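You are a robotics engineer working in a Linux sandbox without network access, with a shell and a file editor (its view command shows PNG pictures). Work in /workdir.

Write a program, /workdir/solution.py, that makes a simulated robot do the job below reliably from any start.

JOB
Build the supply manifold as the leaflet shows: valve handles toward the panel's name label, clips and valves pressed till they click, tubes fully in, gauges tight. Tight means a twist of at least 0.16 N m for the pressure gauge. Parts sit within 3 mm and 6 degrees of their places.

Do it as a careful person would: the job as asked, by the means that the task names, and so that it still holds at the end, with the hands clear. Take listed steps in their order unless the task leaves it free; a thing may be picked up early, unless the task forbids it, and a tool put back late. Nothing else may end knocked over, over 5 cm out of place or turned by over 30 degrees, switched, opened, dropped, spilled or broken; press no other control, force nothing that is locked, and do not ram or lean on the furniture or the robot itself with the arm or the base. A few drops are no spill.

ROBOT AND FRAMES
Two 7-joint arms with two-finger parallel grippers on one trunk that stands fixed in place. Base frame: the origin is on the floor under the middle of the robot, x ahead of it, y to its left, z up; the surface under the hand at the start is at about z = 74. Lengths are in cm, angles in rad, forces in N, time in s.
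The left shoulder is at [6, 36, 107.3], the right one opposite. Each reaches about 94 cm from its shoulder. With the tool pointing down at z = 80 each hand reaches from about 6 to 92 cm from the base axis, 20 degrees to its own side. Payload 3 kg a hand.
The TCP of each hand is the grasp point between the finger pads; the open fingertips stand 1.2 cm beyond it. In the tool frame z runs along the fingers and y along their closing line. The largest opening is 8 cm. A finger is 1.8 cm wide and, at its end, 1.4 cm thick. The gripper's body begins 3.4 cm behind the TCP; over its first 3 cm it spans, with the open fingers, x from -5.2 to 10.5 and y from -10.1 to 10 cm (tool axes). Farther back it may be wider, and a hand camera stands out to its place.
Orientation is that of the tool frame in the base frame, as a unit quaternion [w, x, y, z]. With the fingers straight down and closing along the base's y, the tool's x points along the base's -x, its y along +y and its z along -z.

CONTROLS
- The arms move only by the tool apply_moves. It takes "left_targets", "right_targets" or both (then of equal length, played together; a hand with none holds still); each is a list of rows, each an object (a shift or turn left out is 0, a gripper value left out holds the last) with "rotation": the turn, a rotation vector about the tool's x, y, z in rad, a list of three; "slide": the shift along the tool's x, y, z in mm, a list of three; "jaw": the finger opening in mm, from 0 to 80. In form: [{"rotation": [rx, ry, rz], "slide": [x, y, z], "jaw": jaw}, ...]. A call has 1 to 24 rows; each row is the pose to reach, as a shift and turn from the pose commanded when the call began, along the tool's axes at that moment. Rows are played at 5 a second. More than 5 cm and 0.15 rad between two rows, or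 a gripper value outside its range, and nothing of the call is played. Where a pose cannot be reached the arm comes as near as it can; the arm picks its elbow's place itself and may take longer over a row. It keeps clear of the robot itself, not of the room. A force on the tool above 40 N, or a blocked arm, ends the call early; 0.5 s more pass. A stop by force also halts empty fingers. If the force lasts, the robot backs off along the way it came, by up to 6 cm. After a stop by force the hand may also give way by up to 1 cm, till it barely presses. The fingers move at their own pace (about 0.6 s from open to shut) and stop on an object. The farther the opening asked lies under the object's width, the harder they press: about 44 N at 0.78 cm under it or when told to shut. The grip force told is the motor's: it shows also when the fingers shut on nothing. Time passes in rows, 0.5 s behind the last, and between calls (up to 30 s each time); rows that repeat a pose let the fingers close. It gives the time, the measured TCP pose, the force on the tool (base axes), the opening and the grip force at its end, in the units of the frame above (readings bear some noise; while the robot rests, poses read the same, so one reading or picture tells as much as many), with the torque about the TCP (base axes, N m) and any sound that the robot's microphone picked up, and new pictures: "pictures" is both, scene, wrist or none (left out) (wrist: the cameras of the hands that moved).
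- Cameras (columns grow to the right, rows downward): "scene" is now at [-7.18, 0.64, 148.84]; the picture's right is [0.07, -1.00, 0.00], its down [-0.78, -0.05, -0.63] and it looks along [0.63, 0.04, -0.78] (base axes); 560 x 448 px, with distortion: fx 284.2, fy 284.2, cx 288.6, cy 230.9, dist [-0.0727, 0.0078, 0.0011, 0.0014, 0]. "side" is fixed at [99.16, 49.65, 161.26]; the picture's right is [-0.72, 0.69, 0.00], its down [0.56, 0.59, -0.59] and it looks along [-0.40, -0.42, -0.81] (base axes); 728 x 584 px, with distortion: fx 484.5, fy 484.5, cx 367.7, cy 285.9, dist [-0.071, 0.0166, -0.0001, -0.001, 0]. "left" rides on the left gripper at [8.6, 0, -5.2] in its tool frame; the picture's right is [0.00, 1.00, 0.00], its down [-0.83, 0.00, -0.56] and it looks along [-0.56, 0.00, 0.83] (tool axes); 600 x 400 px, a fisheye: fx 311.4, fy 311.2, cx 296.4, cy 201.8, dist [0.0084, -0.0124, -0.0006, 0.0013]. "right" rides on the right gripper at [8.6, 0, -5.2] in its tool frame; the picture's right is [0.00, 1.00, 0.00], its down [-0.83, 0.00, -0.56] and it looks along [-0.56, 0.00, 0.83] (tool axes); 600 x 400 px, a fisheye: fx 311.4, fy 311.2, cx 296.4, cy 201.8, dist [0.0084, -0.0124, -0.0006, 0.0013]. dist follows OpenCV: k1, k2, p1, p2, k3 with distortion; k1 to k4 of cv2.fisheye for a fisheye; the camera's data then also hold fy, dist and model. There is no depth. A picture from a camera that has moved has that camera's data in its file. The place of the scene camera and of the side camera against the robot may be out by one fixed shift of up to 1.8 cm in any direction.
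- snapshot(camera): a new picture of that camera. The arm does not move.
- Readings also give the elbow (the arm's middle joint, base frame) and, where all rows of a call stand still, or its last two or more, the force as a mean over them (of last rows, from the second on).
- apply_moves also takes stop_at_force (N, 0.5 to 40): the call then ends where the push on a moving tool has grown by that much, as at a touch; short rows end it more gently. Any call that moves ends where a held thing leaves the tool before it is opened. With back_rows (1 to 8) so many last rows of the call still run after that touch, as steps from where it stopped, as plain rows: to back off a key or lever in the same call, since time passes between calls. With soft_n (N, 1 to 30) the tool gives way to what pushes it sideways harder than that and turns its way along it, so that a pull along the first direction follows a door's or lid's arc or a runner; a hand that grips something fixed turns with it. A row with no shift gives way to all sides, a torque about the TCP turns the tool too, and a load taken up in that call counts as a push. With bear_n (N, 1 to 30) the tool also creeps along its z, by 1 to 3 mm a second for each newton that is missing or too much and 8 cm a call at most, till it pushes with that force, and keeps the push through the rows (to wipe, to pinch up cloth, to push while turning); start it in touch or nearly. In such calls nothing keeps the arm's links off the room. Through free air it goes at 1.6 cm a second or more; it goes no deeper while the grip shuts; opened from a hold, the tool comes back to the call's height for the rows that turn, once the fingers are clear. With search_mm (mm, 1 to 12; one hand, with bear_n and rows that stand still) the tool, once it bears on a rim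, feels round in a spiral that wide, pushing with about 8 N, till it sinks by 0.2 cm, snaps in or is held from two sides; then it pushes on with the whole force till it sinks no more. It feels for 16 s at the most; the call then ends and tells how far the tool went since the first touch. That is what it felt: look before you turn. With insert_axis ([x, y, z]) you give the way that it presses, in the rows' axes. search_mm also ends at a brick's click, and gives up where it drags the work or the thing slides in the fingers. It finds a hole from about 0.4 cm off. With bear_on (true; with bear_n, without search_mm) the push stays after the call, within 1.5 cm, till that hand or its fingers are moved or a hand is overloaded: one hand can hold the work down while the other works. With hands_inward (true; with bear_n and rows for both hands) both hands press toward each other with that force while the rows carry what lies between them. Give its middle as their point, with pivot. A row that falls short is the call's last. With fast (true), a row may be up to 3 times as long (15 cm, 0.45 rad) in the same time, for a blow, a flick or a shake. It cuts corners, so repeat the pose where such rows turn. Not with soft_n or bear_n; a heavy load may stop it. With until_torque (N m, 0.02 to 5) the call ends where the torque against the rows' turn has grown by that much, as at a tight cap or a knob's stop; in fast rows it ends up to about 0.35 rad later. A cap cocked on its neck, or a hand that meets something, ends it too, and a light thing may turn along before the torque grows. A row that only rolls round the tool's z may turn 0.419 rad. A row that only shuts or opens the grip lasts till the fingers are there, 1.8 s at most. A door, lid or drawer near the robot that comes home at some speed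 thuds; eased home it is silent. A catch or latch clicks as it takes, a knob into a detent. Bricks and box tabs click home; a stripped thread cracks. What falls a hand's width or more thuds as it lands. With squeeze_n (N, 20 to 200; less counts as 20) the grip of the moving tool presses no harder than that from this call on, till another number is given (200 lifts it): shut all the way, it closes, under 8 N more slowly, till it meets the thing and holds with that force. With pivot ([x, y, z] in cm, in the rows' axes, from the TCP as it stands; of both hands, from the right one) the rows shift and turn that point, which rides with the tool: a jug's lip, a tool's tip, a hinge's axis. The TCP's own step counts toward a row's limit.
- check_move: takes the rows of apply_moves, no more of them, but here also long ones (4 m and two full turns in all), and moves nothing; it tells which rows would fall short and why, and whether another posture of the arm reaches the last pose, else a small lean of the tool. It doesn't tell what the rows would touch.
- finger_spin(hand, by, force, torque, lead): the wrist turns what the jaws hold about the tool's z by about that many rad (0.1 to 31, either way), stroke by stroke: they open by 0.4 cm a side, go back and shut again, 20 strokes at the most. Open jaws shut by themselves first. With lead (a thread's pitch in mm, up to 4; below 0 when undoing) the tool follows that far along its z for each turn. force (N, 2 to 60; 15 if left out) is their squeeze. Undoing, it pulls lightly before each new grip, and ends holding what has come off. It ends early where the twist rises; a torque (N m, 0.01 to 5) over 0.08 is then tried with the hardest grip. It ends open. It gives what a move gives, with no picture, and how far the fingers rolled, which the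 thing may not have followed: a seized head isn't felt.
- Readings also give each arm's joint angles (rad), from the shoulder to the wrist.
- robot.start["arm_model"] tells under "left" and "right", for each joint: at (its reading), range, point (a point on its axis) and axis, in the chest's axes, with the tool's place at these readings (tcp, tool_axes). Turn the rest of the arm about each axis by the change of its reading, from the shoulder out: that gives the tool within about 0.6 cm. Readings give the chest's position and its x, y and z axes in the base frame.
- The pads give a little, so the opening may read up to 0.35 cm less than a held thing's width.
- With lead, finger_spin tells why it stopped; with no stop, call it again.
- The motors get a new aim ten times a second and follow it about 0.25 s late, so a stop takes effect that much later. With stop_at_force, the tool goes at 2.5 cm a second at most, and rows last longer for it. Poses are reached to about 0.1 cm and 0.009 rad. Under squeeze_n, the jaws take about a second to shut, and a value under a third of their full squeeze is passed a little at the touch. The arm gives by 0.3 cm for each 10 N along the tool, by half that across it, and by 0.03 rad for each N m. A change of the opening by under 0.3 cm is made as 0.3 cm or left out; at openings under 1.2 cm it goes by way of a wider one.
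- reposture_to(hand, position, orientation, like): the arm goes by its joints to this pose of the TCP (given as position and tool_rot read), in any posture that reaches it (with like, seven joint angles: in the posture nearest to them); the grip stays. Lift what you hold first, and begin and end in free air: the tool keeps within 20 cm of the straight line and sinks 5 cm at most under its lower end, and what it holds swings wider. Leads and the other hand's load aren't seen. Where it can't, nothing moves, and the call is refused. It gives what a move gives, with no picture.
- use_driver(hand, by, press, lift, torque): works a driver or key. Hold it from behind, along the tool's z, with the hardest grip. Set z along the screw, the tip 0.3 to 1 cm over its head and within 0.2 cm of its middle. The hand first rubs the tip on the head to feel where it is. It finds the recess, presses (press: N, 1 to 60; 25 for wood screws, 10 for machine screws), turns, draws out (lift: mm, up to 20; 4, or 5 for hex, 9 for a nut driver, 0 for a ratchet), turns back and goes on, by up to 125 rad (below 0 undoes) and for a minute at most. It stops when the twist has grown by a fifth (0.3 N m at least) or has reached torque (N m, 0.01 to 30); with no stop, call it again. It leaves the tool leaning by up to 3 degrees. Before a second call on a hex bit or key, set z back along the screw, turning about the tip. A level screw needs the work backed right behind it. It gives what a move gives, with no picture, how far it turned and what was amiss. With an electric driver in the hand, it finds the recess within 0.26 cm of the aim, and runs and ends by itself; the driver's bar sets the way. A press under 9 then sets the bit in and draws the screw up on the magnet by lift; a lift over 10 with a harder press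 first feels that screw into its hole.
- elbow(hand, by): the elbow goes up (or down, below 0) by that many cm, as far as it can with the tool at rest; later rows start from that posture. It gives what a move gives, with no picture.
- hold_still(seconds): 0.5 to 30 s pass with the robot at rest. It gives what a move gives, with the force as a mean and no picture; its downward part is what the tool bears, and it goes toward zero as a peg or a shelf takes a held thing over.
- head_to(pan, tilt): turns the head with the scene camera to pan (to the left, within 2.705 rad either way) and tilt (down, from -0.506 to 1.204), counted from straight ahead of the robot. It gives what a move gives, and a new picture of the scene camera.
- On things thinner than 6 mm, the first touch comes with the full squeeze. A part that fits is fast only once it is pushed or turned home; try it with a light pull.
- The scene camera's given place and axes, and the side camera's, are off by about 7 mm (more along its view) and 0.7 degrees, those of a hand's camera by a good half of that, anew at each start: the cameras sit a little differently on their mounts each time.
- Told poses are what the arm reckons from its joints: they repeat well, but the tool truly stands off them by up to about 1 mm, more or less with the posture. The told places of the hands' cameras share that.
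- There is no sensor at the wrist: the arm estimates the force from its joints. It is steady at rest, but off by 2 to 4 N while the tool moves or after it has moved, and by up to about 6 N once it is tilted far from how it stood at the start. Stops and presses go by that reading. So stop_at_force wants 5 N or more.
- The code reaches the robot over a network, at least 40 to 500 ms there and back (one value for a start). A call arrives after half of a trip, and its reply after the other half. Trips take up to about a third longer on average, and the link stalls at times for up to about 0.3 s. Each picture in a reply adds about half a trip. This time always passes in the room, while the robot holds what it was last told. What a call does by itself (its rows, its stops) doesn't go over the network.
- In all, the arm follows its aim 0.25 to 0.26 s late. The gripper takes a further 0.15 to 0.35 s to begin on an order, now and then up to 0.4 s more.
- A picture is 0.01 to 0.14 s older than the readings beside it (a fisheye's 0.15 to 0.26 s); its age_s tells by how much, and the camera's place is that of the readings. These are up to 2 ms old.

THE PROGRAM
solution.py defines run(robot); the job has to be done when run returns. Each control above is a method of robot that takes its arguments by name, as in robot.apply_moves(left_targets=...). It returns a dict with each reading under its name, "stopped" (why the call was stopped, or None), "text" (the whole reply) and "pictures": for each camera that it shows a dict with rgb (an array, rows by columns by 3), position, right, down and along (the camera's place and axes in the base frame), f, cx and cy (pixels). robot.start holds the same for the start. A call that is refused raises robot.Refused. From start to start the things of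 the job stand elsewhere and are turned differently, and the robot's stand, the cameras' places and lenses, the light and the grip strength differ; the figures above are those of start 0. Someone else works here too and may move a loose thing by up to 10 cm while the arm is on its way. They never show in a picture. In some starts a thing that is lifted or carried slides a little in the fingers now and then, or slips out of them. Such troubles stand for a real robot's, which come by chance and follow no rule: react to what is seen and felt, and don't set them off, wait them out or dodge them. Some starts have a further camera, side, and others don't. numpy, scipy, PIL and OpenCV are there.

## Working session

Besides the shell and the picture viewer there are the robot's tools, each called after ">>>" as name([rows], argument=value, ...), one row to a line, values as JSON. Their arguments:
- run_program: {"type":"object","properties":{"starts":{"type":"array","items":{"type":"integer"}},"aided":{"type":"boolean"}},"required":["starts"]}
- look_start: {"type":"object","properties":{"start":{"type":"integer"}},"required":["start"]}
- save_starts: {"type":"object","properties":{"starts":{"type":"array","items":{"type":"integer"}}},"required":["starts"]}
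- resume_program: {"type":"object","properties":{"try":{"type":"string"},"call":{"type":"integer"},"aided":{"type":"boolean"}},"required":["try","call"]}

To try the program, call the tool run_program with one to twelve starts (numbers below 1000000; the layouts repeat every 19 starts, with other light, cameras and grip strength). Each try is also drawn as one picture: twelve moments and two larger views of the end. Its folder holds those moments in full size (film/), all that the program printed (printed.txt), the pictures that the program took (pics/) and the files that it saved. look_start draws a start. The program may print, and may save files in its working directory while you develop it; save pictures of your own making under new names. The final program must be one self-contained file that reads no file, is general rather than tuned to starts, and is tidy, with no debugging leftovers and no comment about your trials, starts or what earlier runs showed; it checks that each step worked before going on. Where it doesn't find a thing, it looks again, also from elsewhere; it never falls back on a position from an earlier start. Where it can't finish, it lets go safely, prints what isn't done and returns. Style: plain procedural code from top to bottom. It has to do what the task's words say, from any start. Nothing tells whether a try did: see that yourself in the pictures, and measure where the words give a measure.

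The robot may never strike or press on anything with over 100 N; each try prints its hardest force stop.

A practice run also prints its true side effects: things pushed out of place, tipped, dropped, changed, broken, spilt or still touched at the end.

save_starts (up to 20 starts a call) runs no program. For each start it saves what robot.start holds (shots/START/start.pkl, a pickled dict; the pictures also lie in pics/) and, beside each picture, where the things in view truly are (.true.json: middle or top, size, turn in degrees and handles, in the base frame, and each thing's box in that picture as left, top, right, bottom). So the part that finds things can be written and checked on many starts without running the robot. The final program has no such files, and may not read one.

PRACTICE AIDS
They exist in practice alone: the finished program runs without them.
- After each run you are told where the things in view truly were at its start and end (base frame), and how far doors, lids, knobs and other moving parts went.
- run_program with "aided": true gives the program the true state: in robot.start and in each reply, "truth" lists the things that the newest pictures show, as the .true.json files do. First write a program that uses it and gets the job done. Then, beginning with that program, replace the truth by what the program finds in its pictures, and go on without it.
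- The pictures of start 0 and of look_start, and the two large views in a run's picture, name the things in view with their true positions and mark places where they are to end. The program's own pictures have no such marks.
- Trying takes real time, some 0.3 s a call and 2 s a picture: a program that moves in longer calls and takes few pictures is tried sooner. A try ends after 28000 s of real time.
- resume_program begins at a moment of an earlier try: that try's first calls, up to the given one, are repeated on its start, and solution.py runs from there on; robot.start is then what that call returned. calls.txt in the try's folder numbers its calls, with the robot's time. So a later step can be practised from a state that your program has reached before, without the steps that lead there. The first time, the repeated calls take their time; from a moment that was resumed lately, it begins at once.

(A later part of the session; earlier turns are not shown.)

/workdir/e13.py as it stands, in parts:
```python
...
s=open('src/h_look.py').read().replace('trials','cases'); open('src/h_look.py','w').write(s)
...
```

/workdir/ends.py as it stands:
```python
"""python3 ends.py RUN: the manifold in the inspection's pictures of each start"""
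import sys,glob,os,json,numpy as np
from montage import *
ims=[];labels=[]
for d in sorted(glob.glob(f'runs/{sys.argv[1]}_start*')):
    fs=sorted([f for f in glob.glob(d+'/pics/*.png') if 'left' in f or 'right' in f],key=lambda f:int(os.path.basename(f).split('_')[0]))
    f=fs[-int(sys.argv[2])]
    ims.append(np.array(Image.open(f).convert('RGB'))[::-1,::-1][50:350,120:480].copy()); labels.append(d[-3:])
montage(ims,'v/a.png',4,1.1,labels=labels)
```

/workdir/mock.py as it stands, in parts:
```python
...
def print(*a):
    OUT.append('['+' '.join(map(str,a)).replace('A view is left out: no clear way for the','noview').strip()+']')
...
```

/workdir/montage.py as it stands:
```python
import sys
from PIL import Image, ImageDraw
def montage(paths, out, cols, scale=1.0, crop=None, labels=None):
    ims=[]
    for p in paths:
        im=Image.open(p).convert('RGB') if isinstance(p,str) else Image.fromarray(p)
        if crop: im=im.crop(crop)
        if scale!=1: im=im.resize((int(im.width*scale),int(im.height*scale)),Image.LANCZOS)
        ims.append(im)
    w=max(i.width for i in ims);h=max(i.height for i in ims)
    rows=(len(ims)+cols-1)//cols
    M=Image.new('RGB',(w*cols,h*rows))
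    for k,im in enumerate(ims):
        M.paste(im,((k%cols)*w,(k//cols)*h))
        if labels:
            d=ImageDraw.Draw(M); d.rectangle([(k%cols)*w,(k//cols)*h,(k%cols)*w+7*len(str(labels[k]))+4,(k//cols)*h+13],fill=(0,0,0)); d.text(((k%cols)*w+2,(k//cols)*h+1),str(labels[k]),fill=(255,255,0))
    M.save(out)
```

>>> run_program(starts=[632,633,634,635,636,637,638,639,640,641,642,643], aided=false)

```text
start 632: the program ran to its end; ended at 1768 s after 816 calls; force stops 0; side effects: none; picture: runs/032_start632/film.png
truly, at the start (base frame, cm): manifold panel middle [67.8, 7.9, 77.4], turned -99.0 degrees; red ended header middle [64.0, 49.1, 77.5], turned 2.0 degrees; red tube middle [54.0, 35.9, 78.6], turned -88.0 degrees; red tube middle [61.0, 36.1, 78.6], turned -88.0 degrees; red tube middle [68.0, 36.4, 78.6], turned -88.0 degrees; blue ended header middle [56.5, -41.4, 77.5], turned -23.0 degrees; blue tube middle [50.7, -25.4, 78.6], turned -85.0 degrees; blue tube middle [57.7, -24.8, 78.6], turned -85.0 degrees; blue tube middle [64.6, -24.2, 78.6], turned -85.0 degrees; red handled valve middle [48.0, 42.7, 75.7], turned 172.0 degrees; red handled valve middle [72.6, 34.6, 76.1], turned -84.0 degrees; red handled valve middle [77.6, 32.8, 76.1], turned 152.0 degrees; pressure gauge middle [72.5, 42.9, 77.0], turned 104.0 degrees; bracket clip middle [66.4, 29.7, 75.5], turned 103.0 degrees; bracket clip middle [48.6, 33.1, 75.3], turned 129.0 degrees; blue handled valve middle [44.7, -30.9, 75.6], turned 132.0 degrees
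truly, at the end (base frame, cm): manifold panel middle [67.8, 7.9, 77.4], turned -99.0 degrees; red ended header middle [72.7, 7.1, 79.4], turned -99.0 degrees; red tube middle [74.0, 15.5, 88.0], turned -62.0 degrees; red tube middle [73.2, 10.1, 88.0], turned -44.0 degrees; red tube middle [72.3, 4.8, 88.0], turned 136.0 degrees; blue ended header middle [64.0, 8.5, 79.4], turned -99.0 degrees; blue tube middle [64.5, 11.5, 88.0], turned -112.0 degrees; blue tube middle [65.3, 16.7, 88.0], turned 102.0 degrees; blue tube middle [63.6, 6.1, 88.0], turned -27.0 degrees; red handled valve middle [73.4, 15.6, 83.2], turned -99.0 degrees; red handled valve middle [72.5, 10.2, 83.2], turned -99.0 degrees; red handled valve middle [71.7, 4.9, 83.2], turned -99.0 degrees; pressure gauge middle [71.5, -0.8, 82.3], turned -22.0 degrees; bracket clip middle [74.7, 19.2, 80.4], turned 82.0 degrees; bracket clip middle [62.2, -3.5, 80.4], turned 81.0 degrees; blue handled valve middle [63.9, 11.6, 83.3], turned -98.0 degrees
Setback: the left hand did not get to its aim (stopped in row 5 (left hand): the held thing left the tool; the commanded pose is now the measured one)
The manifold is built.

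start 633: the program ran to its end; ended at 1831 s after 928 calls; force stops 0; side effects: none; picture: runs/032_start633/film.png
truly, at the start (base frame, cm): manifold panel middle [51.9, 9.8, 77.4], turned 166.0 degrees; red ended header middle [51.6, 51.4, 77.5], turned -2.0 degrees; red tube middle [40.6, 39.1, 78.6], turned -92.0 degrees; red tube middle [47.6, 38.8, 78.6], turned -92.0 degrees; red tube middle [54.6, 38.5, 78.6], turned -92.0 degrees; blue ended header middle [51.8, -32.3, 77.5], turned 1.0 degrees; blue tube middle [41.1, -19.6, 78.6], turned -89.0 degrees; blue tube middle [48.1, -19.5, 78.6], turned -89.0 degrees; blue tube middle [55.1, -19.4, 78.6], turned -89.0 degrees; red handled valve middle [33.9, 45.0, 75.2], turned -173.0 degrees; red handled valve middle [33.9, 38.8, 75.5], turned 156.0 degrees; red handled valve middle [51.8, 44.4, 76.1], turned 30.0 degrees; pressure gauge middle [63.8, 45.2, 77.0], turned 33.0 degrees; bracket clip middle [43.9, 33.7, 75.5], turned -92.0 degrees; bracket clip middle [56.2, 33.2, 75.5], turned 148.0 degrees; blue handled valve middle [59.3, -25.1, 76.1], turned -76.0 degrees
truly, at the end (base frame, cm): manifold panel middle [51.9, 9.8, 77.4], turned 166.0 degrees; red ended header middle [50.6, 5.0, 79.4], turned 166.0 degrees; red tube middle [53.5, 4.2, 88.0], turned -76.0 degrees; red tube middle [58.7, 2.9, 88.0], turned -86.0 degrees; red tube middle [48.2, 5.6, 88.0], turned -130.0 degrees; blue ended header middle [52.7, 13.5, 79.4], turned 166.0 degrees; blue tube middle [50.4, 14.2, 88.0], turned -71.0 degrees; blue tube middle [55.6, 12.8, 88.0], turned 52.0 degrees; blue tube middle [60.9, 11.5, 88.0], turned 69.0 degrees; red handled valve middle [58.9, 3.5, 83.3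], turned 165.0 degrees; red handled valve middle [53.6, 4.9, 83.2], turned 166.0 degrees; red handled valve middle [48.4, 6.2, 83.3], turned 165.0 degrees; pressure gauge middle [42.8, 6.9, 82.3], turned -177.0 degrees; bracket clip middle [38.8, 7.9, 80.4], turned -14.0 degrees; bracket clip middle [62.5, 1.9, 80.4], turned 165.0 degrees; blue handled valve middle [50.6, 14.8, 83.3], turned 166.0 degrees
Setback: the right hand did not get to its aim (stopped in row 8 (right hand): the held thing left the tool; the commanded pose is now the measured one)
The manifold is built.

start 634: the program ran to its end; ended at 1680 s after 871 calls; force stops 0; side effects: none; picture: runs/032_start634/film.png
truly, at the start (base frame, cm): manifold panel middle [72.0, -12.6, 77.4], turned -88.0 degrees; red ended header middle [67.8, 33.6, 77.5], turned -171.0 degrees; red tube middle [55.7, 17.4, 78.6], turned -82.0 degrees; red tube middle [62.7, 18.4, 78.6], turned -82.0 degrees; red tube middle [69.6, 19.4, 78.6], turned -82.0 degrees; blue ended header middle [62.0, -52.4, 77.5], turned -171.0 degrees; blue tube middle [56.7, -41.0, 78.6], turned -86.0 degrees; blue tube middle [63.7, -40.5, 78.6], turned -86.0 degrees; blue tube middle [70.6, -40.0, 78.6], turned -86.0 degrees; red handled valve middle [51.2, 9.4, 75.4], turned 2.0 degrees; red handled valve middle [58.0, 11.8, 76.1], turned 148.0 degrees; red handled valve middle [49.9, 20.9, 75.4], turned 8.0 degrees; pressure gauge middle [89.7, 15.2, 76.1], turned -8.0 degrees; bracket clip middle [64.5, 12.7, 75.5], turned -18.0 degrees; bracket clip middle [76.2, 19.0, 75.5], turned 87.0 degrees; blue handled valve middle [53.4, -35.9, 76.1], turned -150.0 degrees
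truly, at the end (base frame, cm): manifold panel middle [72.0, -12.6, 77.4], turned -88.0 degrees; red ended header middle [77.0, -12.5, 79.4], turned -88.0 degrees; red tube middle [77.0, -14.9, 88.0], turned 104.0 degrees; red tube middle [76.8, -9.5, 88.0], turned 140.0 degrees; red tube middle [76.6, -4.1, 88.0], turned -42.0 degrees; blue ended header middle [68.2, -12.9, 79.4], turned -88.0 degrees; blue tube middle [67.7, -4.6, 88.0], turned 6.0 degrees; blue tube middle [68.0, -9.9, 88.0], turned -18.0 degrees; blue tube middle [68.2, -15.3, 88.0], turned -139.0 degrees; red handled valve middle [76.2, -9.5, 83.3], turned -88.0 degrees; red handled valve middle [76.4, -14.9, 83.2], turned -87.0 degrees; red handled valve middle [76.0, -4.1, 83.2], turned -88.0 degrees; pressure gauge middle [68.5, -20.9, 82.3], turned -102.0 degrees; bracket clip middle [67.7, -0.6, 80.4], turned 92.0 degrees; bracket clip middle [68.7, -25.0, 80.4], turned 93.0 degrees; blue handled valve middle [67.1, -4.6, 83.3], turned -88.0 degrees
Setback: a tube is no longer where it was
The manifold is built.

start 635: the program ran to its end; ended at 2221 s after 1044 calls; force stops 0; side effects: none; picture: runs/032_start635/film.png
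truly, at the start (base frame, cm): manifold panel middle [57.3, -7.1, 77.4], turned 1.0 degrees; red ended header middle [52.8, 28.6, 77.5], turned -9.0 degrees; red tube middle [45.5, 17.3, 78.6], turned -97.0 degrees; red tube middle [52.5, 16.4, 78.6], turned -97.0 degrees; red tube middle [59.4, 15.6, 78.6], turned -97.0 degrees; blue ended header middle [57.0, -51.8, 77.5], turned 0.0 degrees; blue tube middle [46.5, -39.0, 78.6], turned -90.0 degrees; blue tube middle [53.5, -39.0, 78.6], turned -90.0 degrees; blue tube middle [60.5, -39.0, 78.6], turned -90.0 degrees; red handled valve middle [41.7, 12.0, 76.1], turned 163.0 degrees; red handled valve middle [52.5, 22.5, 77.8], turned -97.0 degrees; red handled valve middle [59.5, 21.6, 77.8], turned -97.0 degrees; pressure gauge middle [65.5, 21.4, 77.0], turned -102.0 degrees; bracket clip middle [52.5, 6.5, 74.9], turned 86.0 degrees; bracket clip middle [65.7, 11.2, 75.5], turned 27.0 degrees; blue handled valve middle [40.9, -40.6, 75.4], turned -3.0 degrees
truly, at the end (base frame, cm): manifold panel middle [57.3, -7.2, 77.4], turned 1.0 degrees; red ended header middle [57.1, -2.2, 79.4], turned 1.0 degrees; red tube middle [48.7, -2.3, 88.0], turned 166.0 degrees; red tube middle [59.5, -2.2, 88.0], turned 176.0 degrees; red tube middle [54.1, -2.2, 88.0], turned 13.0 degrees; blue ended header middle [57.3, -11.0, 79.4], turned 1.0 degrees; blue tube middle [48.9, -11.1, 88.0], turned -14.0 degrees; blue tube middle [54.3, -11.0, 88.0], turned 10.0 degrees; blue tube middle [59.7, -10.9, 88.0], turned 85.0 degrees; red handled valve middle [48.8, -3.0, 83.2], turned 2.0 degrees; red handled valve middle [54.2, -2.9, 83.3], turned 1.0 degrees; red handled valve middle [59.6, -2.8, 83.3], turned 2.0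 degrees; pressure gauge middle [65.3, -10.8, 82.3], turned 93.0 degrees; bracket clip middle [69.6, -10.7, 80.4], turned 1.0 degrees; bracket clip middle [45.0, -2.4, 80.4], turned -178.0 degrees; blue handled valve middle [48.9, -11.8, 83.3], turned 1.0 degrees
Setback: the left hand did not get to its aim (stopped in row 4 (left hand): the held thing left the tool; the commanded pose is now the measured one)
Setback: no clear way for the left hand
Setback: the valve has shifted in the fingers
Setback: the valve has shifted in the fingers
Setback: the left hand did not get to its aim (stopped in row 3 (left hand): the held thing left the tool; the commanded pose is now the measured one)
Setback: a tube is no longer where it was
Setback: a tube is no longer where it was
The manifold is built.

start 636: the program ran to its end; ended at 2788 s after 1375 calls; force stops 0; side effects: none; picture: runs/032_start636/film.png
truly, at the start (base frame, cm): manifold panel middle [68.5, -12.5, 77.4], turned -89.0 degrees; red ended header middle [69.1, 29.2, 77.5], turned -1.0 degrees; red tube middle [58.3, 16.7, 78.6], turned -91.0 degrees; red tube middle [65.3, 16.5, 78.6], turned -91.0 degrees; red tube middle [72.3, 16.3, 78.6], turned -91.0 degrees; blue ended header middle [67.0, -51.8, 77.5], turned 0.0 degrees; blue tube middle [56.5, -39.0, 78.6], turned -90.0 degrees; blue tube middle [63.5, -39.0, 78.6], turned -90.0 degrees; blue tube middle [70.5, -39.0, 78.6], turned -90.0 degrees; red handled valve middle [51.5, 16.2, 75.2], turned 173.0 degrees; red handled valve middle [64.8, 22.5, 77.8], turned -91.0 degrees; red handled valve middle [75.4, 22.6, 76.2], turned 161.0 degrees; pressure gauge middle [81.3, 15.6, 77.0], turned 155.0 degrees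; bracket clip middle [64.9, 9.4, 75.5], turned 162.0 degrees; bracket clip middle [75.0, 7.3, 75.0], turned 88.0 degrees; blue handled valve middle [50.2, -45.9, 75.6], turned -124.0 degrees
truly, at the end (base frame, cm): manifold panel middle [68.3, -12.6, 77.4], turned -90.0 degrees; red ended header middle [73.3, -12.6, 79.4], turned -90.0 degrees; red tube middle [73.2, -15.0, 88.0], turned 33.0 degrees; red tube middle [73.2, -9.6, 88.0], turned 34.0 degrees; red tube middle [73.3, -4.2, 88.0], turned 6.0 degrees; blue ended header middle [64.4, -12.5, 79.4], turned -90.0 degrees; blue tube middle [64.4, -9.5, 88.0], turned 63.0 degrees; blue tube middle [64.4, -4.1, 88.0], turned -130.0 degrees; blue tube middle [64.4, -14.9, 88.0], turned -74.0 degrees; red handled valve middle [72.6, -9.6, 83.2], turned -91.0 degrees; red handled valve middle [72.6, -15.0, 83.2], turned -89.0 degrees; red handled valve middle [72.6, -4.2, 83.2], turned -89.0 degrees; pressure gauge middle [73.3, -20.6, 82.3], turned -110.0 degrees; bracket clip middle [73.3, -24.8, 80.4], turned 90.0 degrees; bracket clip middle [73.3, -0.4, 80.4], turned 90.0 degrees; blue handled valve middle [63.8, -14.9, 83.3], turned -90.0 degrees
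Setback: the right hand did not get to its aim (stopped in row 5 (right hand): the held thing left the tool; the commanded pose is now the measured one)
Setback: the right hand did not get to its aim (stopped in row 8 (right hand): the held thing left the tool; the commanded pose is now the measured one)
Setback: the left hand did not get to its aim (stopped in row 6 (left hand): the held thing left the tool; the commanded pose is now the measured one)
Setback: the left hand did not get to its aim (stopped in row 7 (left hand): the held thing left the tool; the commanded pose is now the measured one)
Setback: the tube did not go in
Setback: the tube does not sit as it should
Setback: the valve does not click, so it has to be turned over
Setback: the right hand did not get to its aim (stopped in row 10 (right hand): the force on the tool changed by as much as was asked; the commanded pose now lies on the row's line, as far along as the tool got)
Setback: the right hand did not get to its aim (stopped in row 9 (right hand): the force on the tool changed by as much as was asked; the commanded pose now lies on the row's line, as far along as the tool got)
Setback: the left hand did not get to its aim (stopped in row 4 (left hand): the held thing left the tool; the commanded pose is now the measured one)
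The manifold is built.

start 637: the program ran to its end; ended at 2356 s after 1002 calls; force stops 0; side effects: none; picture: runs/032_start637/film.png
truly, at the start (base frame, cm): manifold panel middle [56.4, 1.7, 77.4], turned 173.0 degrees; red ended header middle [56.0, 40.0, 77.5], turned 2.0 degrees; red tube middle [45.9, 26.9, 78.6], turned -88.0 degrees; red tube middle [52.9, 27.1, 78.6], turned -88.0 degrees; red tube middle [59.9, 27.3, 78.6], turned -88.0 degrees; blue ended header middle [57.0, -41.8, 77.5], turned 0.0 degrees; blue tube middle [46.5, -29.0, 78.6], turned -90.0 degrees; blue tube middle [53.5, -29.0, 78.6], turned -90.0 degrees; blue tube middle [60.5, -29.0, 78.6], turned -90.0 degrees; red handled valve middle [64.2, 18.5, 75.8], turned -101.0 degrees; red handled valve middle [61.9, 33.3, 76.3], turned 122.0 degrees; red handled valve middle [62.7, 45.9, 75.2], turned 82.0 degrees; pressure gauge middle [67.1, 26.6, 77.0], turned 83.0 degrees; bracket clip middle [53.0, 18.2, 75.3], turned 126.0 degrees; bracket clip middle [73.4, 30.8, 74.6], turned 9.0 degrees; blue handled valve middle [60.7, -24.6, 76.1], turned -57.0 degrees
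truly, at the end (base frame, cm): manifold panel middle [56.4, 1.7, 77.4], turned 173.0 degrees; red ended header middle [55.7, -3.2, 79.4], turned 173.0 degrees; red tube middle [64.0, -4.2, 88.0], turned -35.0 degrees; red tube middle [58.6, -3.6, 88.0], turned -118.0 degrees; red tube middle [53.3, -2.9, 88.0], turned 97.0 degrees; blue ended header middle [56.8, 5.5, 79.4], turned 173.0 degrees; blue tube middle [59.7, 5.2, 88.0], turned -155.0 degrees; blue tube middle [65.1, 4.6, 88.0], turned -3.0 degrees; blue tube middle [54.4, 5.8, 88.0], turned 74.0 degrees; red handled valve middle [53.4, -2.3, 83.2], turned 174.0 degrees; red handled valve middle [64.1, -3.6, 83.2], turned 174.0 degrees; red handled valve middle [58.7, -2.9, 83.2], turned 173.0 degrees; pressure gauge middle [47.7, -2.3, 82.3], turned 117.0 degrees; bracket clip middle [68.9, 4.0, 80.4], turned 173.0 degrees; bracket clip middle [67.9, -4.7, 80.4], turned 173.0 degrees; blue handled valve middle [54.5, 6.5, 83.3], turned 173.0 degrees
Setback: the clip lies out of the left hand's reach
Setback: the right hand did not get to its aim (stopped in row 7 (right hand): the held thing left the tool; the commanded pose is now the measured one)
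Setback: the right hand did not get to its aim (stopped in row 5 (right hand): the held thing left the tool; the commanded pose is now the measured one)
The manifold is built.

start 638: the program ran to its end; ended at 1769 s after 785 calls; force stops 0; side effects: none; picture: runs/032_start638/film.png
truly, at the start (base frame, cm): manifold panel middle [56.9, 1.1, 77.4], turned -14.0 degrees; red ended header middle [60.2, 43.5, 77.5], turned 5.0 degrees; red tube middle [46.5, 26.6, 78.6], turned -86.0 degrees; red tube middle [53.5, 27.1, 78.6], turned -86.0 degrees; red tube middle [60.5, 27.6, 78.6], turned -86.0 degrees; blue ended header middle [57.4, -42.6, 77.5], turned 3.0 degrees; blue tube middle [46.3, -30.3, 78.6], turned -87.0 degrees; blue tube middle [53.3, -30.0, 78.6], turned -87.0 degrees; blue tube middle [60.3, -29.6, 78.6], turned -87.0 degrees; red handled valve middle [55.0, 34.9, 76.3], turned 167.0 degrees; red handled valve middle [49.8, 17.9, 75.8], turned -69.0 degrees; red handled valve middle [69.7, 25.7, 76.1], turned -132.0 degrees; pressure gauge middle [71.1, 34.5, 77.0], turned 26.0 degrees; bracket clip middle [42.9, 21.7, 75.5], turned 126.0 degrees; bracket clip middle [62.0, 35.9, 75.5], turned 23.0 degrees; blue handled valve middle [40.9, -36.6, 75.4], turned -16.0 degrees
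truly, at the end (base frame, cm): manifold panel middle [56.9, 1.1, 77.4], turned -14.0 degrees; red ended header middle [58.0, 5.9, 79.4], turned -14.0 degrees; red tube middle [49.9, 7.9, 88.0], turned -101.0 degrees; red tube middle [55.1, 6.6, 88.0], turned 145.0 degrees; red tube middle [60.4, 5.3, 88.0], turned -151.0 degrees; blue ended header middle [55.9, -2.7, 79.4], turned -14.0 degrees; blue tube middle [47.7, -0.7, 88.0], turned -79.0 degrees; blue tube middle [53.0, -2.0, 88.0], turned 41.0 degrees; blue tube middle [58.3, -3.3, 88.0], turned -5.0 degrees; red handled valve middle [55.0, 6.0, 83.2], turned -14.0 degrees; red handled valve middle [49.7, 7.3, 83.3], turned -15.0 degrees; red handled valve middle [60.2, 4.7, 83.3], turned -15.0 degrees; pressure gauge middle [65.8, 4.0, 82.3], turned 133.0 degrees; bracket clip middle [67.8, -5.6, 80.4], turned -14.0 degrees; bracket clip middle [46.3, 8.9, 80.4], turned 166.0 degrees; blue handled valve middle [47.6, -1.3, 83.3], turned -15.0 degrees
Setback: a tube is no longer where it was
The manifold is built.

start 639: the program ran to its end; ended at 2011 s after 951 calls; force stops 0; side effects: none; picture: runs/032_start639/film.png
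truly, at the start (base frame, cm): manifold panel middle [62.1, -0.6, 77.4], turned 179.0 degrees; red ended header middle [61.0, 48.1, 77.5], turned 1.0 degrees; red tube middle [50.8, 35.1, 78.6], turned -89.0 degrees; red tube middle [57.8, 35.2, 78.6], turned -87.0 degrees; red tube middle [64.8, 35.4, 78.6], turned -89.0 degrees; blue ended header middle [62.0, -36.8, 77.5], turned 0.0 degrees; blue tube middle [51.5, -24.0, 78.6], turned -90.0 degrees; blue tube middle [58.5, -24.0, 78.6], turned -90.0 degrees; blue tube middle [65.5, -24.0, 78.6], turned -90.0 degrees; red handled valve middle [48.8, 30.8, 76.1], turned 168.0 degrees; red handled valve middle [70.7, 40.2, 76.2], turned -77.0 degrees; red handled valve middle [57.9, 38.3, 76.1], turned -112.0 degrees; pressure gauge middle [84.0, 34.1, 76.1], turned -140.0 degrees; bracket clip middle [55.4, 22.5, 74.6], turned 103.0 degrees; bracket clip middle [65.4, 30.2, 75.5], turned -89.0 degrees; blue handled valve middle [46.1, -29.3, 75.8], turned 168.0 degrees
truly, at the end (base frame, cm): manifold panel middle [62.1, -0.6, 77.4], turned 179.0 degrees; red ended header middle [61.9, -5.6, 79.4], turned 179.0 degrees; red tube middle [70.3, -5.8, 88.0], turned 27.0 degrees; red tube middle [59.5, -5.6, 88.0], turned -114.0 degrees; red tube middle [64.9, -5.7, 88.0], turned -66.0 degrees; blue ended header middle [62.2, 3.2, 79.4], turned 179.0 degrees; blue tube middle [70.6, 3.1, 88.0], turned -88.0 degrees; blue tube middle [59.8, 3.2, 88.0], turned -121.0 degrees; blue tube middle [65.1, 3.1, 88.0], turned -52.0 degrees; red handled valve middle [64.9, -5.0, 83.3], turned 179.0 degrees; red handled valve middle [59.5, -4.9, 83.3], turned 180.0 degrees; red handled valve middle [70.4, -5.1, 83.2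], turned 179.0 degrees; pressure gauge middle [54.2, 3.3, 82.3], turned 154.0 degrees; bracket clip middle [74.2, -5.9, 80.4], turned -1.0 degrees; bracket clip middle [49.8, -5.4, 80.4], turned 0.0 degrees; blue handled valve middle [59.8, 3.9, 83.3], turned 179.0 degrees
The manifold is built.

start 640: the program ran to its end; ended at 2171 s after 1008 calls; force stops 0; side effects: none; picture: runs/032_start640/film.png
truly, at the start (base frame, cm): manifold panel middle [65.7, 7.6, 77.4], turned 179.0 degrees; red ended header middle [73.5, 47.7, 77.5], turned -4.0 degrees; red tube middle [56.5, 32.0, 78.6], turned -90.0 degrees; red tube middle [63.5, 32.0, 78.6], turned -90.0 degrees; red tube middle [70.5, 32.0, 78.6], turned -90.0 degrees; blue ended header middle [63.1, -40.0, 77.5], turned 161.0 degrees; blue tube middle [55.4, -26.4, 78.6], turned -88.0 degrees; blue tube middle [62.4, -26.1, 78.6], turned -88.0 degrees; blue tube middle [69.4, -25.8, 78.6], turned -88.0 degrees; red handled valve middle [83.8, 39.4, 75.5], turned -1.0 degrees; red handled valve middle [77.1, 32.2, 76.1], turned -30.0 degrees; red handled valve middle [69.2, 37.3, 76.3], turned -114.0 degrees; pressure gauge middle [85.3, 15.1, 76.1], turned 18.0 degrees; bracket clip middle [63.7, 23.4, 75.3], turned -71.0 degrees; bracket clip middle [50.6, 34.9, 75.1], turned 148.0 degrees; blue handled valve middle [55.1, -32.5, 77.8], turned -88.0 degrees
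truly, at the end (base frame, cm): manifold panel middle [65.6, 7.6, 77.4], turned 179.0 degrees; red ended header middle [65.5, 2.6, 79.4], turned 179.0 degrees; red tube middle [73.8, 2.4, 88.0], turned -144.0 degrees; red tube middle [68.4, 2.5, 88.0], turned -102.0 degrees; red tube middle [63.0, 2.6, 88.0], turned 127.0 degrees; blue ended header middle [65.6, 11.4, 79.4], turned 179.0 degrees; blue tube middle [74.0, 11.3, 88.0], turned -84.0 degrees; blue tube middle [68.6, 11.3, 88.0], turned -128.0 degrees; blue tube middle [63.2, 11.4, 88.0], turned 8.0 degrees; red handled valve middle [73.9, 3.0, 83.2], turned 179.0 degrees; red handled valve middle [63.1, 3.3, 83.2], turned -180.0 degrees; red handled valve middle [68.5, 3.2, 83.3], turned 179.0 degrees; pressure gauge middle [57.5, 2.7, 82.3], turned 101.0 degrees; bracket clip middle [77.9, 11.1, 80.4], turned -1.0 degrees; bracket clip middle [53.5, 11.6, 80.4], turned 179.0 degrees; blue handled valve middle [74.0, 11.9, 83.3], turned 179.0 degrees
Setback: no clear way for the left hand
Setback: the left hand did not get to its aim (stopped in row 10 (left hand): the force on the tool changed by as much as was asked; the commanded pose now lies on the row's line, as far along as the tool got)
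Setback: the clip does not click, so it has to be turned over
Setback: the clip does not click, so it has to be turned over
Setback: a gauge is no longer where it was
The manifold is built.

start 641: the program ran to its end; ended at 2060 s after 939 calls; force stops 0; side effects: none; picture: runs/032_start641/film.png
truly, at the start (base frame, cm): manifold panel middle [61.7, -6.7, 77.4], turned 4.0 degrees; red ended header middle [60.1, 28.7, 77.5], turned 2.0 degrees; red tube middle [50.0, 15.6, 78.6], turned -88.0 degrees; red tube middle [57.0, 15.8, 78.6], turned -88.0 degrees; red tube middle [64.0, 16.1, 78.6], turned -88.0 degrees; blue ended header middle [62.0, -51.8, 77.5], turned 0.0 degrees; blue tube middle [51.5, -39.0, 78.6], turned -90.0 degrees; blue tube middle [58.5, -39.0, 78.6], turned -90.0 degrees; blue tube middle [65.5, -39.0, 78.6], turned -90.0 degrees; red handled valve middle [45.3, 20.6, 76.1], turned -101.0 degrees; red handled valve middle [56.1, 21.8, 77.8], turned -88.0 degrees; red handled valve middle [69.3, 12.5, 76.1], turned 151.0 degrees; pressure gauge middle [47.8, 8.4, 77.0], turned 142.0 degrees; bracket clip middle [75.2, 10.2, 75.5], turned -12.0 degrees; bracket clip middle [61.1, 8.4, 75.5], turned -129.0 degrees; blue handled valve middle [65.4, -32.3, 76.1], turned 36.0 degrees
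truly, at the end (base frame, cm): manifold panel middle [61.7, -6.7, 77.4], turned 4.0 degrees; red ended header middle [61.3, -1.7, 79.4], turned 4.0 degrees; red tube middle [52.9, -2.3, 88.0], turned 72.0 degrees; red tube middle [58.3, -1.9, 88.0], turned 55.0 degrees; red tube middle [63.7, -1.6, 88.0], turned 72.0 degrees; blue ended header middle [61.9, -10.5, 79.4], turned 3.0 degrees; blue tube middle [58.8, -10.7, 88.0], turned -6.0 degrees; blue tube middle [64.2, -10.4, 88.0], turned 26.0 degrees; blue tube middle [53.4, -10.9, 88.0], turned -140.0 degrees; red handled valve middle [52.9, -2.9, 83.2], turned 3.0 degrees; red handled valve middle [63.7, -2.2, 83.2], turned 4.0 degrees; red handled valve middle [58.3, -2.6, 83.2], turned 4.0 degrees; pressure gauge middle [69.8, -10.0, 82.3], turned 29.0 degrees; bracket clip middle [73.5, -1.0, 80.4], turned 4.0 degrees; bracket clip middle [49.7, -11.3, 80.4], turned 4.0 degrees; blue handled valve middle [53.5, -11.6, 83.3], turned 5.0 degrees
Setback: the right hand did not get to its aim (stopped in row 6 (right hand): the held thing left the tool; the commanded pose is now the measured one)
Setback: the right hand did not get to its aim (stopped in row 7 (right hand): the held thing left the tool; the commanded pose is now the measured one)
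Setback: the right hand did not get to its aim (stopped in row 11 (right hand): the held thing left the tool; the commanded pose is now the measured one)
Setback: no clear way for the left hand
The manifold is built.

start 642: the program ran to its end; ended at 2842 s after 1249 calls; force stops 0; side effects: none; picture: runs/032_start642/film.png
truly, at the start (base frame, cm): manifold panel middle [51.2, -13.2, 77.4], turned 175.0 degrees; red ended header middle [53.3, 36.9, 77.5], turned -9.0 degrees; red tube middle [40.8, 26.0, 78.6], turned -99.0 degrees; red tube middle [47.7, 24.9, 78.6], turned -99.0 degrees; red tube middle [54.6, 23.7, 78.6], turned -99.0 degrees; blue ended header middle [52.6, -48.3, 77.5], turned 1.0 degrees; blue tube middle [41.9, -35.7, 78.6], turned -89.0 degrees; blue tube middle [48.9, -35.6, 78.6], turned -89.0 degrees; blue tube middle [55.9, -35.5, 78.6], turned -89.0 degrees; red handled valve middle [39.6, 32.5, 76.3], turned -55.0 degrees; red handled valve middle [37.4, 21.5, 76.1], turned -160.0 degrees; red handled valve middle [67.7, 25.5, 75.4], turned 176.0 degrees; pressure gauge middle [63.4, 19.0, 77.0], turned 12.0 degrees; bracket clip middle [45.7, 19.5, 75.5], turned -145.0 degrees; bracket clip middle [60.9, 28.3, 75.5], turned 1.0 degrees; blue handled valve middle [36.8, -41.5, 75.4], turned -4.0 degrees
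truly, at the end (base frame, cm): manifold panel middle [51.1, -13.2, 77.4], turned 175.0 degrees; red ended header middle [50.6, -18.2, 79.4], turned 175.0 degrees; red tube middle [58.9, -18.9, 88.0], turned 96.0 degrees; red tube middle [53.6, -18.4, 88.0], turned -116.0 degrees; red tube middle [48.2, -18.0, 88.0], turned 36.0 degrees; blue ended header middle [51.4, -9.3, 79.4], turned 175.0 degrees; blue tube middle [54.3, -9.6, 88.0], turned 137.0 degrees; blue tube middle [59.7, -10.0, 88.0], turned 161.0 degrees; blue tube middle [49.0, -9.1, 88.0], turned -149.0 degrees; red handled valve middle [59.0, -18.3, 83.2], turned 175.0 degrees; red handled valve middle [48.3, -17.3, 83.2], turned 175.0 degrees; red handled valve middle [53.6, -17.8, 83.2], turned 176.0 degrees; pressure gauge middle [42.6, -17.5, 82.3], turned 14.0 degrees; bracket clip middle [39.3, -8.3, 80.4], turned 175.0 degrees; bracket clip middle [38.5, -17.1, 80.4], turned 174.0 degrees; blue handled valve middle [54.4, -8.9, 83.3], turned 175.0 degrees
Setback: the valve does not click, so it has to be turned over
Setback: the right hand did not get to its aim (stopped in row 9 (right hand): the held thing left the tool; the commanded pose is now the measured one)
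Setback: the right hand did not get to its aim (stopped in row 10 (right hand): the force on the tool changed by as much as was asked; the commanded pose now lies on the row's line, as far along as the tool got)
Setback: no clear way for the left hand
Setback: a part had to be pushed clear before the valve could be taken
Setback: the right hand did not get to its aim (stopped in row 16 (right hand): the held thing left the tool; the commanded pose is now the measured one)
Setback: the right hand did not get to its aim (stopped in row 6 (right hand): the held thing left the tool; the commanded pose is now the measured one)
Setback: the right hand did not get to its aim (stopped in row 13 (right hand): the held thing left the tool; the commanded pose is now the measured one)
The manifold is built.

start 643: the program ran to its end; ended at 2037 s after 913 calls; force stops 0; side effects: none; picture: runs/032_start643/film.png
truly, at the start (base frame, cm): manifold panel middle [66.5, 9.6, 77.4], turned -92.0 degrees; red ended header middle [60.5, 54.3, 77.4], turned 172.0 degrees; red tube middle [51.8, 37.4, 78.6], turned -89.0 degrees; red tube middle [58.8, 37.5, 78.6], turned -89.0 degrees; red tube middle [65.8, 37.6, 78.6], turned -89.0 degrees; blue ended header middle [55.6, -35.3, 77.5], turned 172.0 degrees; blue tube middle [51.2, -19.6, 78.6], turned -87.0 degrees; blue tube middle [58.2, -19.2, 78.6], turned -87.0 degrees; blue tube middle [65.2, -18.8, 78.6], turned -87.0 degrees; red handled valve middle [68.1, 46.4, 76.1], turned -86.0 degrees; red handled valve middle [76.3, 37.9, 76.1], turned 174.0 degrees; red handled valve middle [47.4, 38.0, 76.1], turned -102.0 degrees; pressure gauge middle [76.1, 44.9, 77.0], turned 62.0 degrees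; bracket clip middle [49.5, 27.9, 74.6], turned 79.0 degrees; bracket clip middle [69.2, 30.2, 75.5], turned 75.0 degrees; blue handled valve middle [56.0, -26.7, 76.1], turned -132.0 degrees
truly, at the end (base frame, cm): manifold panel middle [66.5, 9.6, 77.4], turned -92.0 degrees; red ended header middle [71.5, 9.4, 79.4], turned -92.0 degrees; red tube middle [71.7, 17.8, 88.0], turned -147.0 degrees; red tube middle [71.6, 12.5, 88.0], turned -68.0 degrees; red tube middle [71.4, 7.1, 88.0], turned -130.0 degrees; blue ended header middle [62.6, 9.7, 79.4], turned -92.0 degrees; blue tube middle [62.7, 12.7, 88.0], turned -30.0 degrees; blue tube middle [62.9, 18.1, 88.0], turned 84.0 degrees; blue tube middle [62.5, 7.3, 88.0], turned -147.0 degrees; red handled valve middle [70.8, 7.1, 83.2], turned -92.0 degrees; red handled valve middle [70.9, 12.4, 83.2], turned -90.0 degrees; red handled valve middle [71.1, 17.9, 83.3], turned -93.0 degrees; pressure gauge middle [71.2, 1.4, 82.3], turned 114.0 degrees; bracket clip middle [63.1, 21.9, 80.4], turned -92.0 degrees; bracket clip middle [71.9, 21.6, 80.4], turned 88.0 degrees; blue handled valve middle [62.1, 12.7, 83.3], turned -91.0 degrees
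Setback: the left hand did not get to its aim (stopped in row 5 (left hand): the held thing left the tool; the commanded pose is now the measured one)
Setback: the left hand did not get to its aim (stopped in row 5 (left hand): the held thing left the tool; the commanded pose is now the measured one)
Setback: the right hand did not get to its aim (stopped in row 6 (right hand): the held thing left the tool; the commanded pose is now the measured one)
Setback: the right hand did not get to its aim (stopped in row 7 (right hand): the held thing left the tool; the commanded pose is now the measured one)
The manifold is built.
```

```bash
cd /workdir
cmp solution.py final_032.py && cmp solution.py runs/032_start643/solution.py && echo same; for d in runs/032_start*; do echo -n "${d: -3}:$(grep -c 'left the tool' $d/printed.txt)/$(grep -c 'changed by as much' $d/printed.txt) "; done; echo; cat runs/032_start*/printed.txt | grep -c 'left the tool'; cat runs/032_start*/printed.txt | grep -c 'changed by as much'; cat runs/032_start*/printed.txt | sed 's/(stopped.*//' | sort | uniq -c | sort -rn; python3 ends.py 032 3; grep -h "^tighten" runs/030_start*/log.txt | sed 's/[0-9.]\+ rad/N rad/' | cut -c1-170 | sort | uniq -c | sort -rn | head -5
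```

```text
same
632:1/0 633:1/0 634:0/0 635:2/0 636:5/2 637:2/0 638:0/0 639:0/0 640:0/1 641:3/0 642:4/1 643:4/0 
22
4
     17 Setback: the right hand did not get to its aim 
     12 The manifold is built.
      9 Setback: the left hand did not get to its aim 
      4 Setback: no clear way for the left hand
      4 Setback: a tube is no longer where it was
      2 Setback: the valve has shifted in the fingers
      2 Setback: the valve does not click, so it has to be turned over
      2 Setback: the clip does not click, so it has to be turned over
      1 Setback: the tube does not sit as it should
      1 Setback: the tube did not go in
      1 Setback: the clip lies out of the left hand's reach
      1 Setback: a part had to be pushed clear before the valve could be taken
      1 Setback: a gauge is no longer where it was
     24 tighten: (True, 'the twist at the wrist rose to the torque asked for')
```

View /workdir/v/a.png

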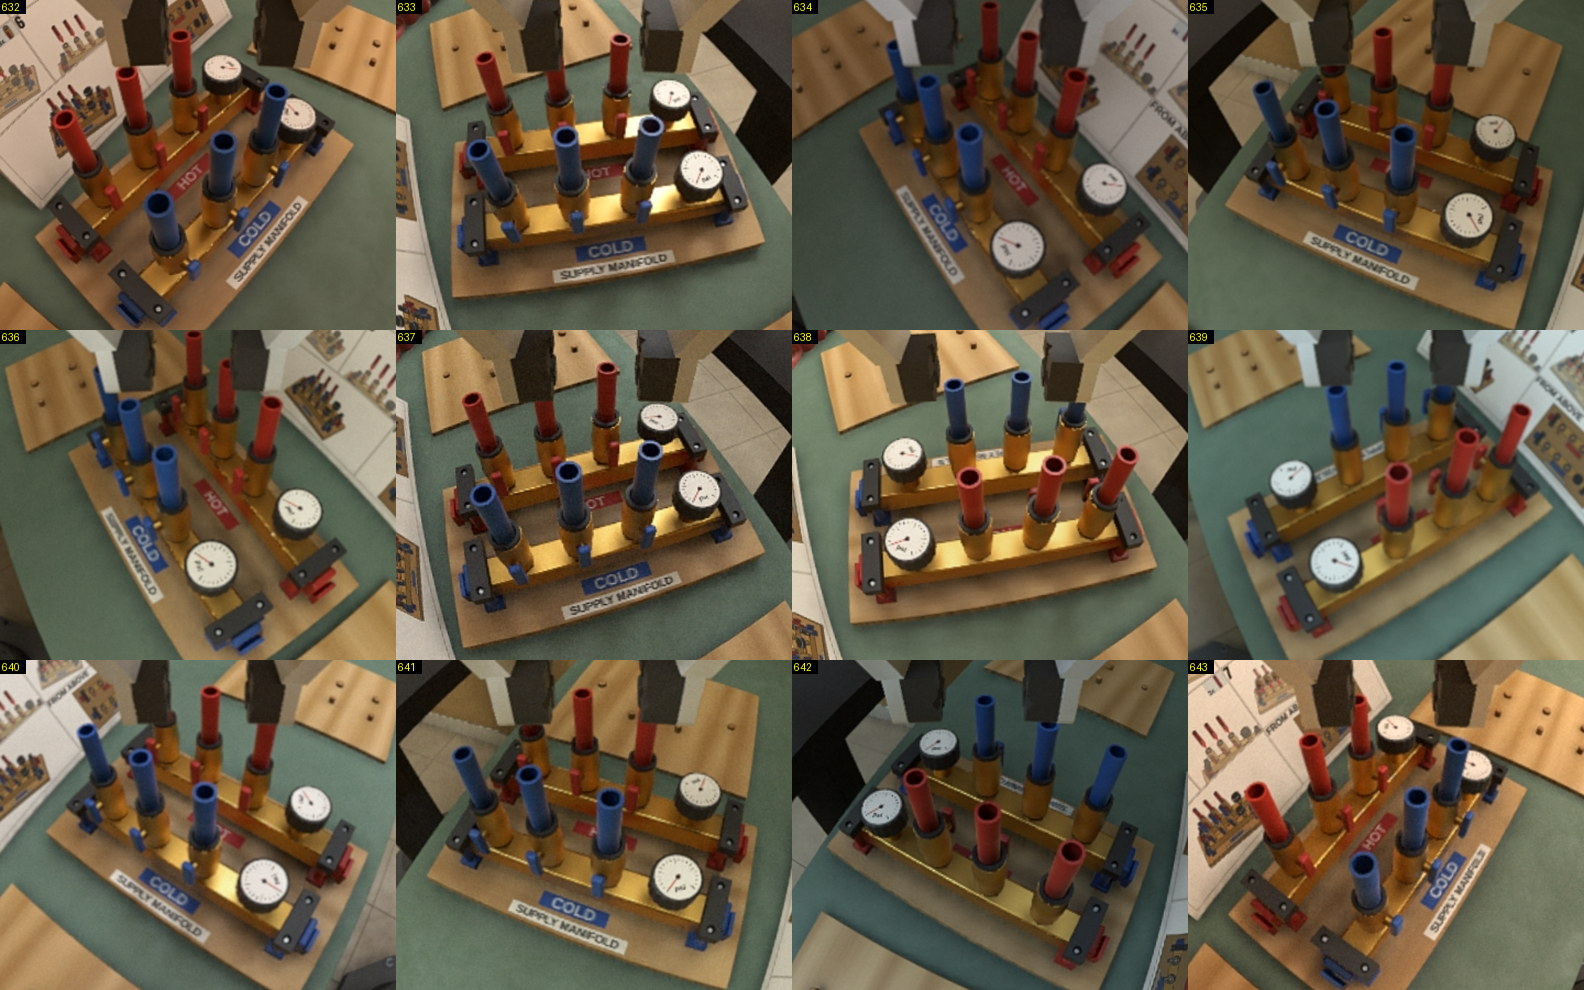

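```bash
cd /workdir; for d in runs/024_start*; do echo "${d: -3}: $(tail -1 $d/printed.txt | cut -c1-150)"; done; ls runs | sed 's/_start.*//' | uniq -c | tr '\n' ' '; python3 -c "
import ast;s=open('solution.py').read();ast.parse(s);print(len(s.split(chr(10))),'lines', 'open(' in s, 'truth' in s)"
```

```text
513: The manifold is built.
514: Not mounted: red valve, red tube, red tube, red tube, blue valve, blue valve, blue valve, blue tube, blue tube, blue tube
515: Not mounted: red tube, blue valve, blue valve, blue valve, blue tube, blue tube, blue tube
516: Not mounted: red valve, red tube, red tube, red tube, blue valve, blue valve, blue valve, blue tube, blue tube, blue tube
517: The manifold is built.
518: The manifold is built.
519: The manifold is built.
520: The manifold is built.
521: The manifold is built.
522: The manifold is built.
523: The manifold is built.
524: The manifold is built.
      1 003       1 004       1 005       1 007       1 008       1 009       4 010       1 011       1 012       3 013      12 014       4 015       2 016       3 017       4 018      12 019      12 020      12 021      12 022       1 023      12 024       1 026      12 027       1 028       1 029      12 030      12 031      12 032 2683 lines False False
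```

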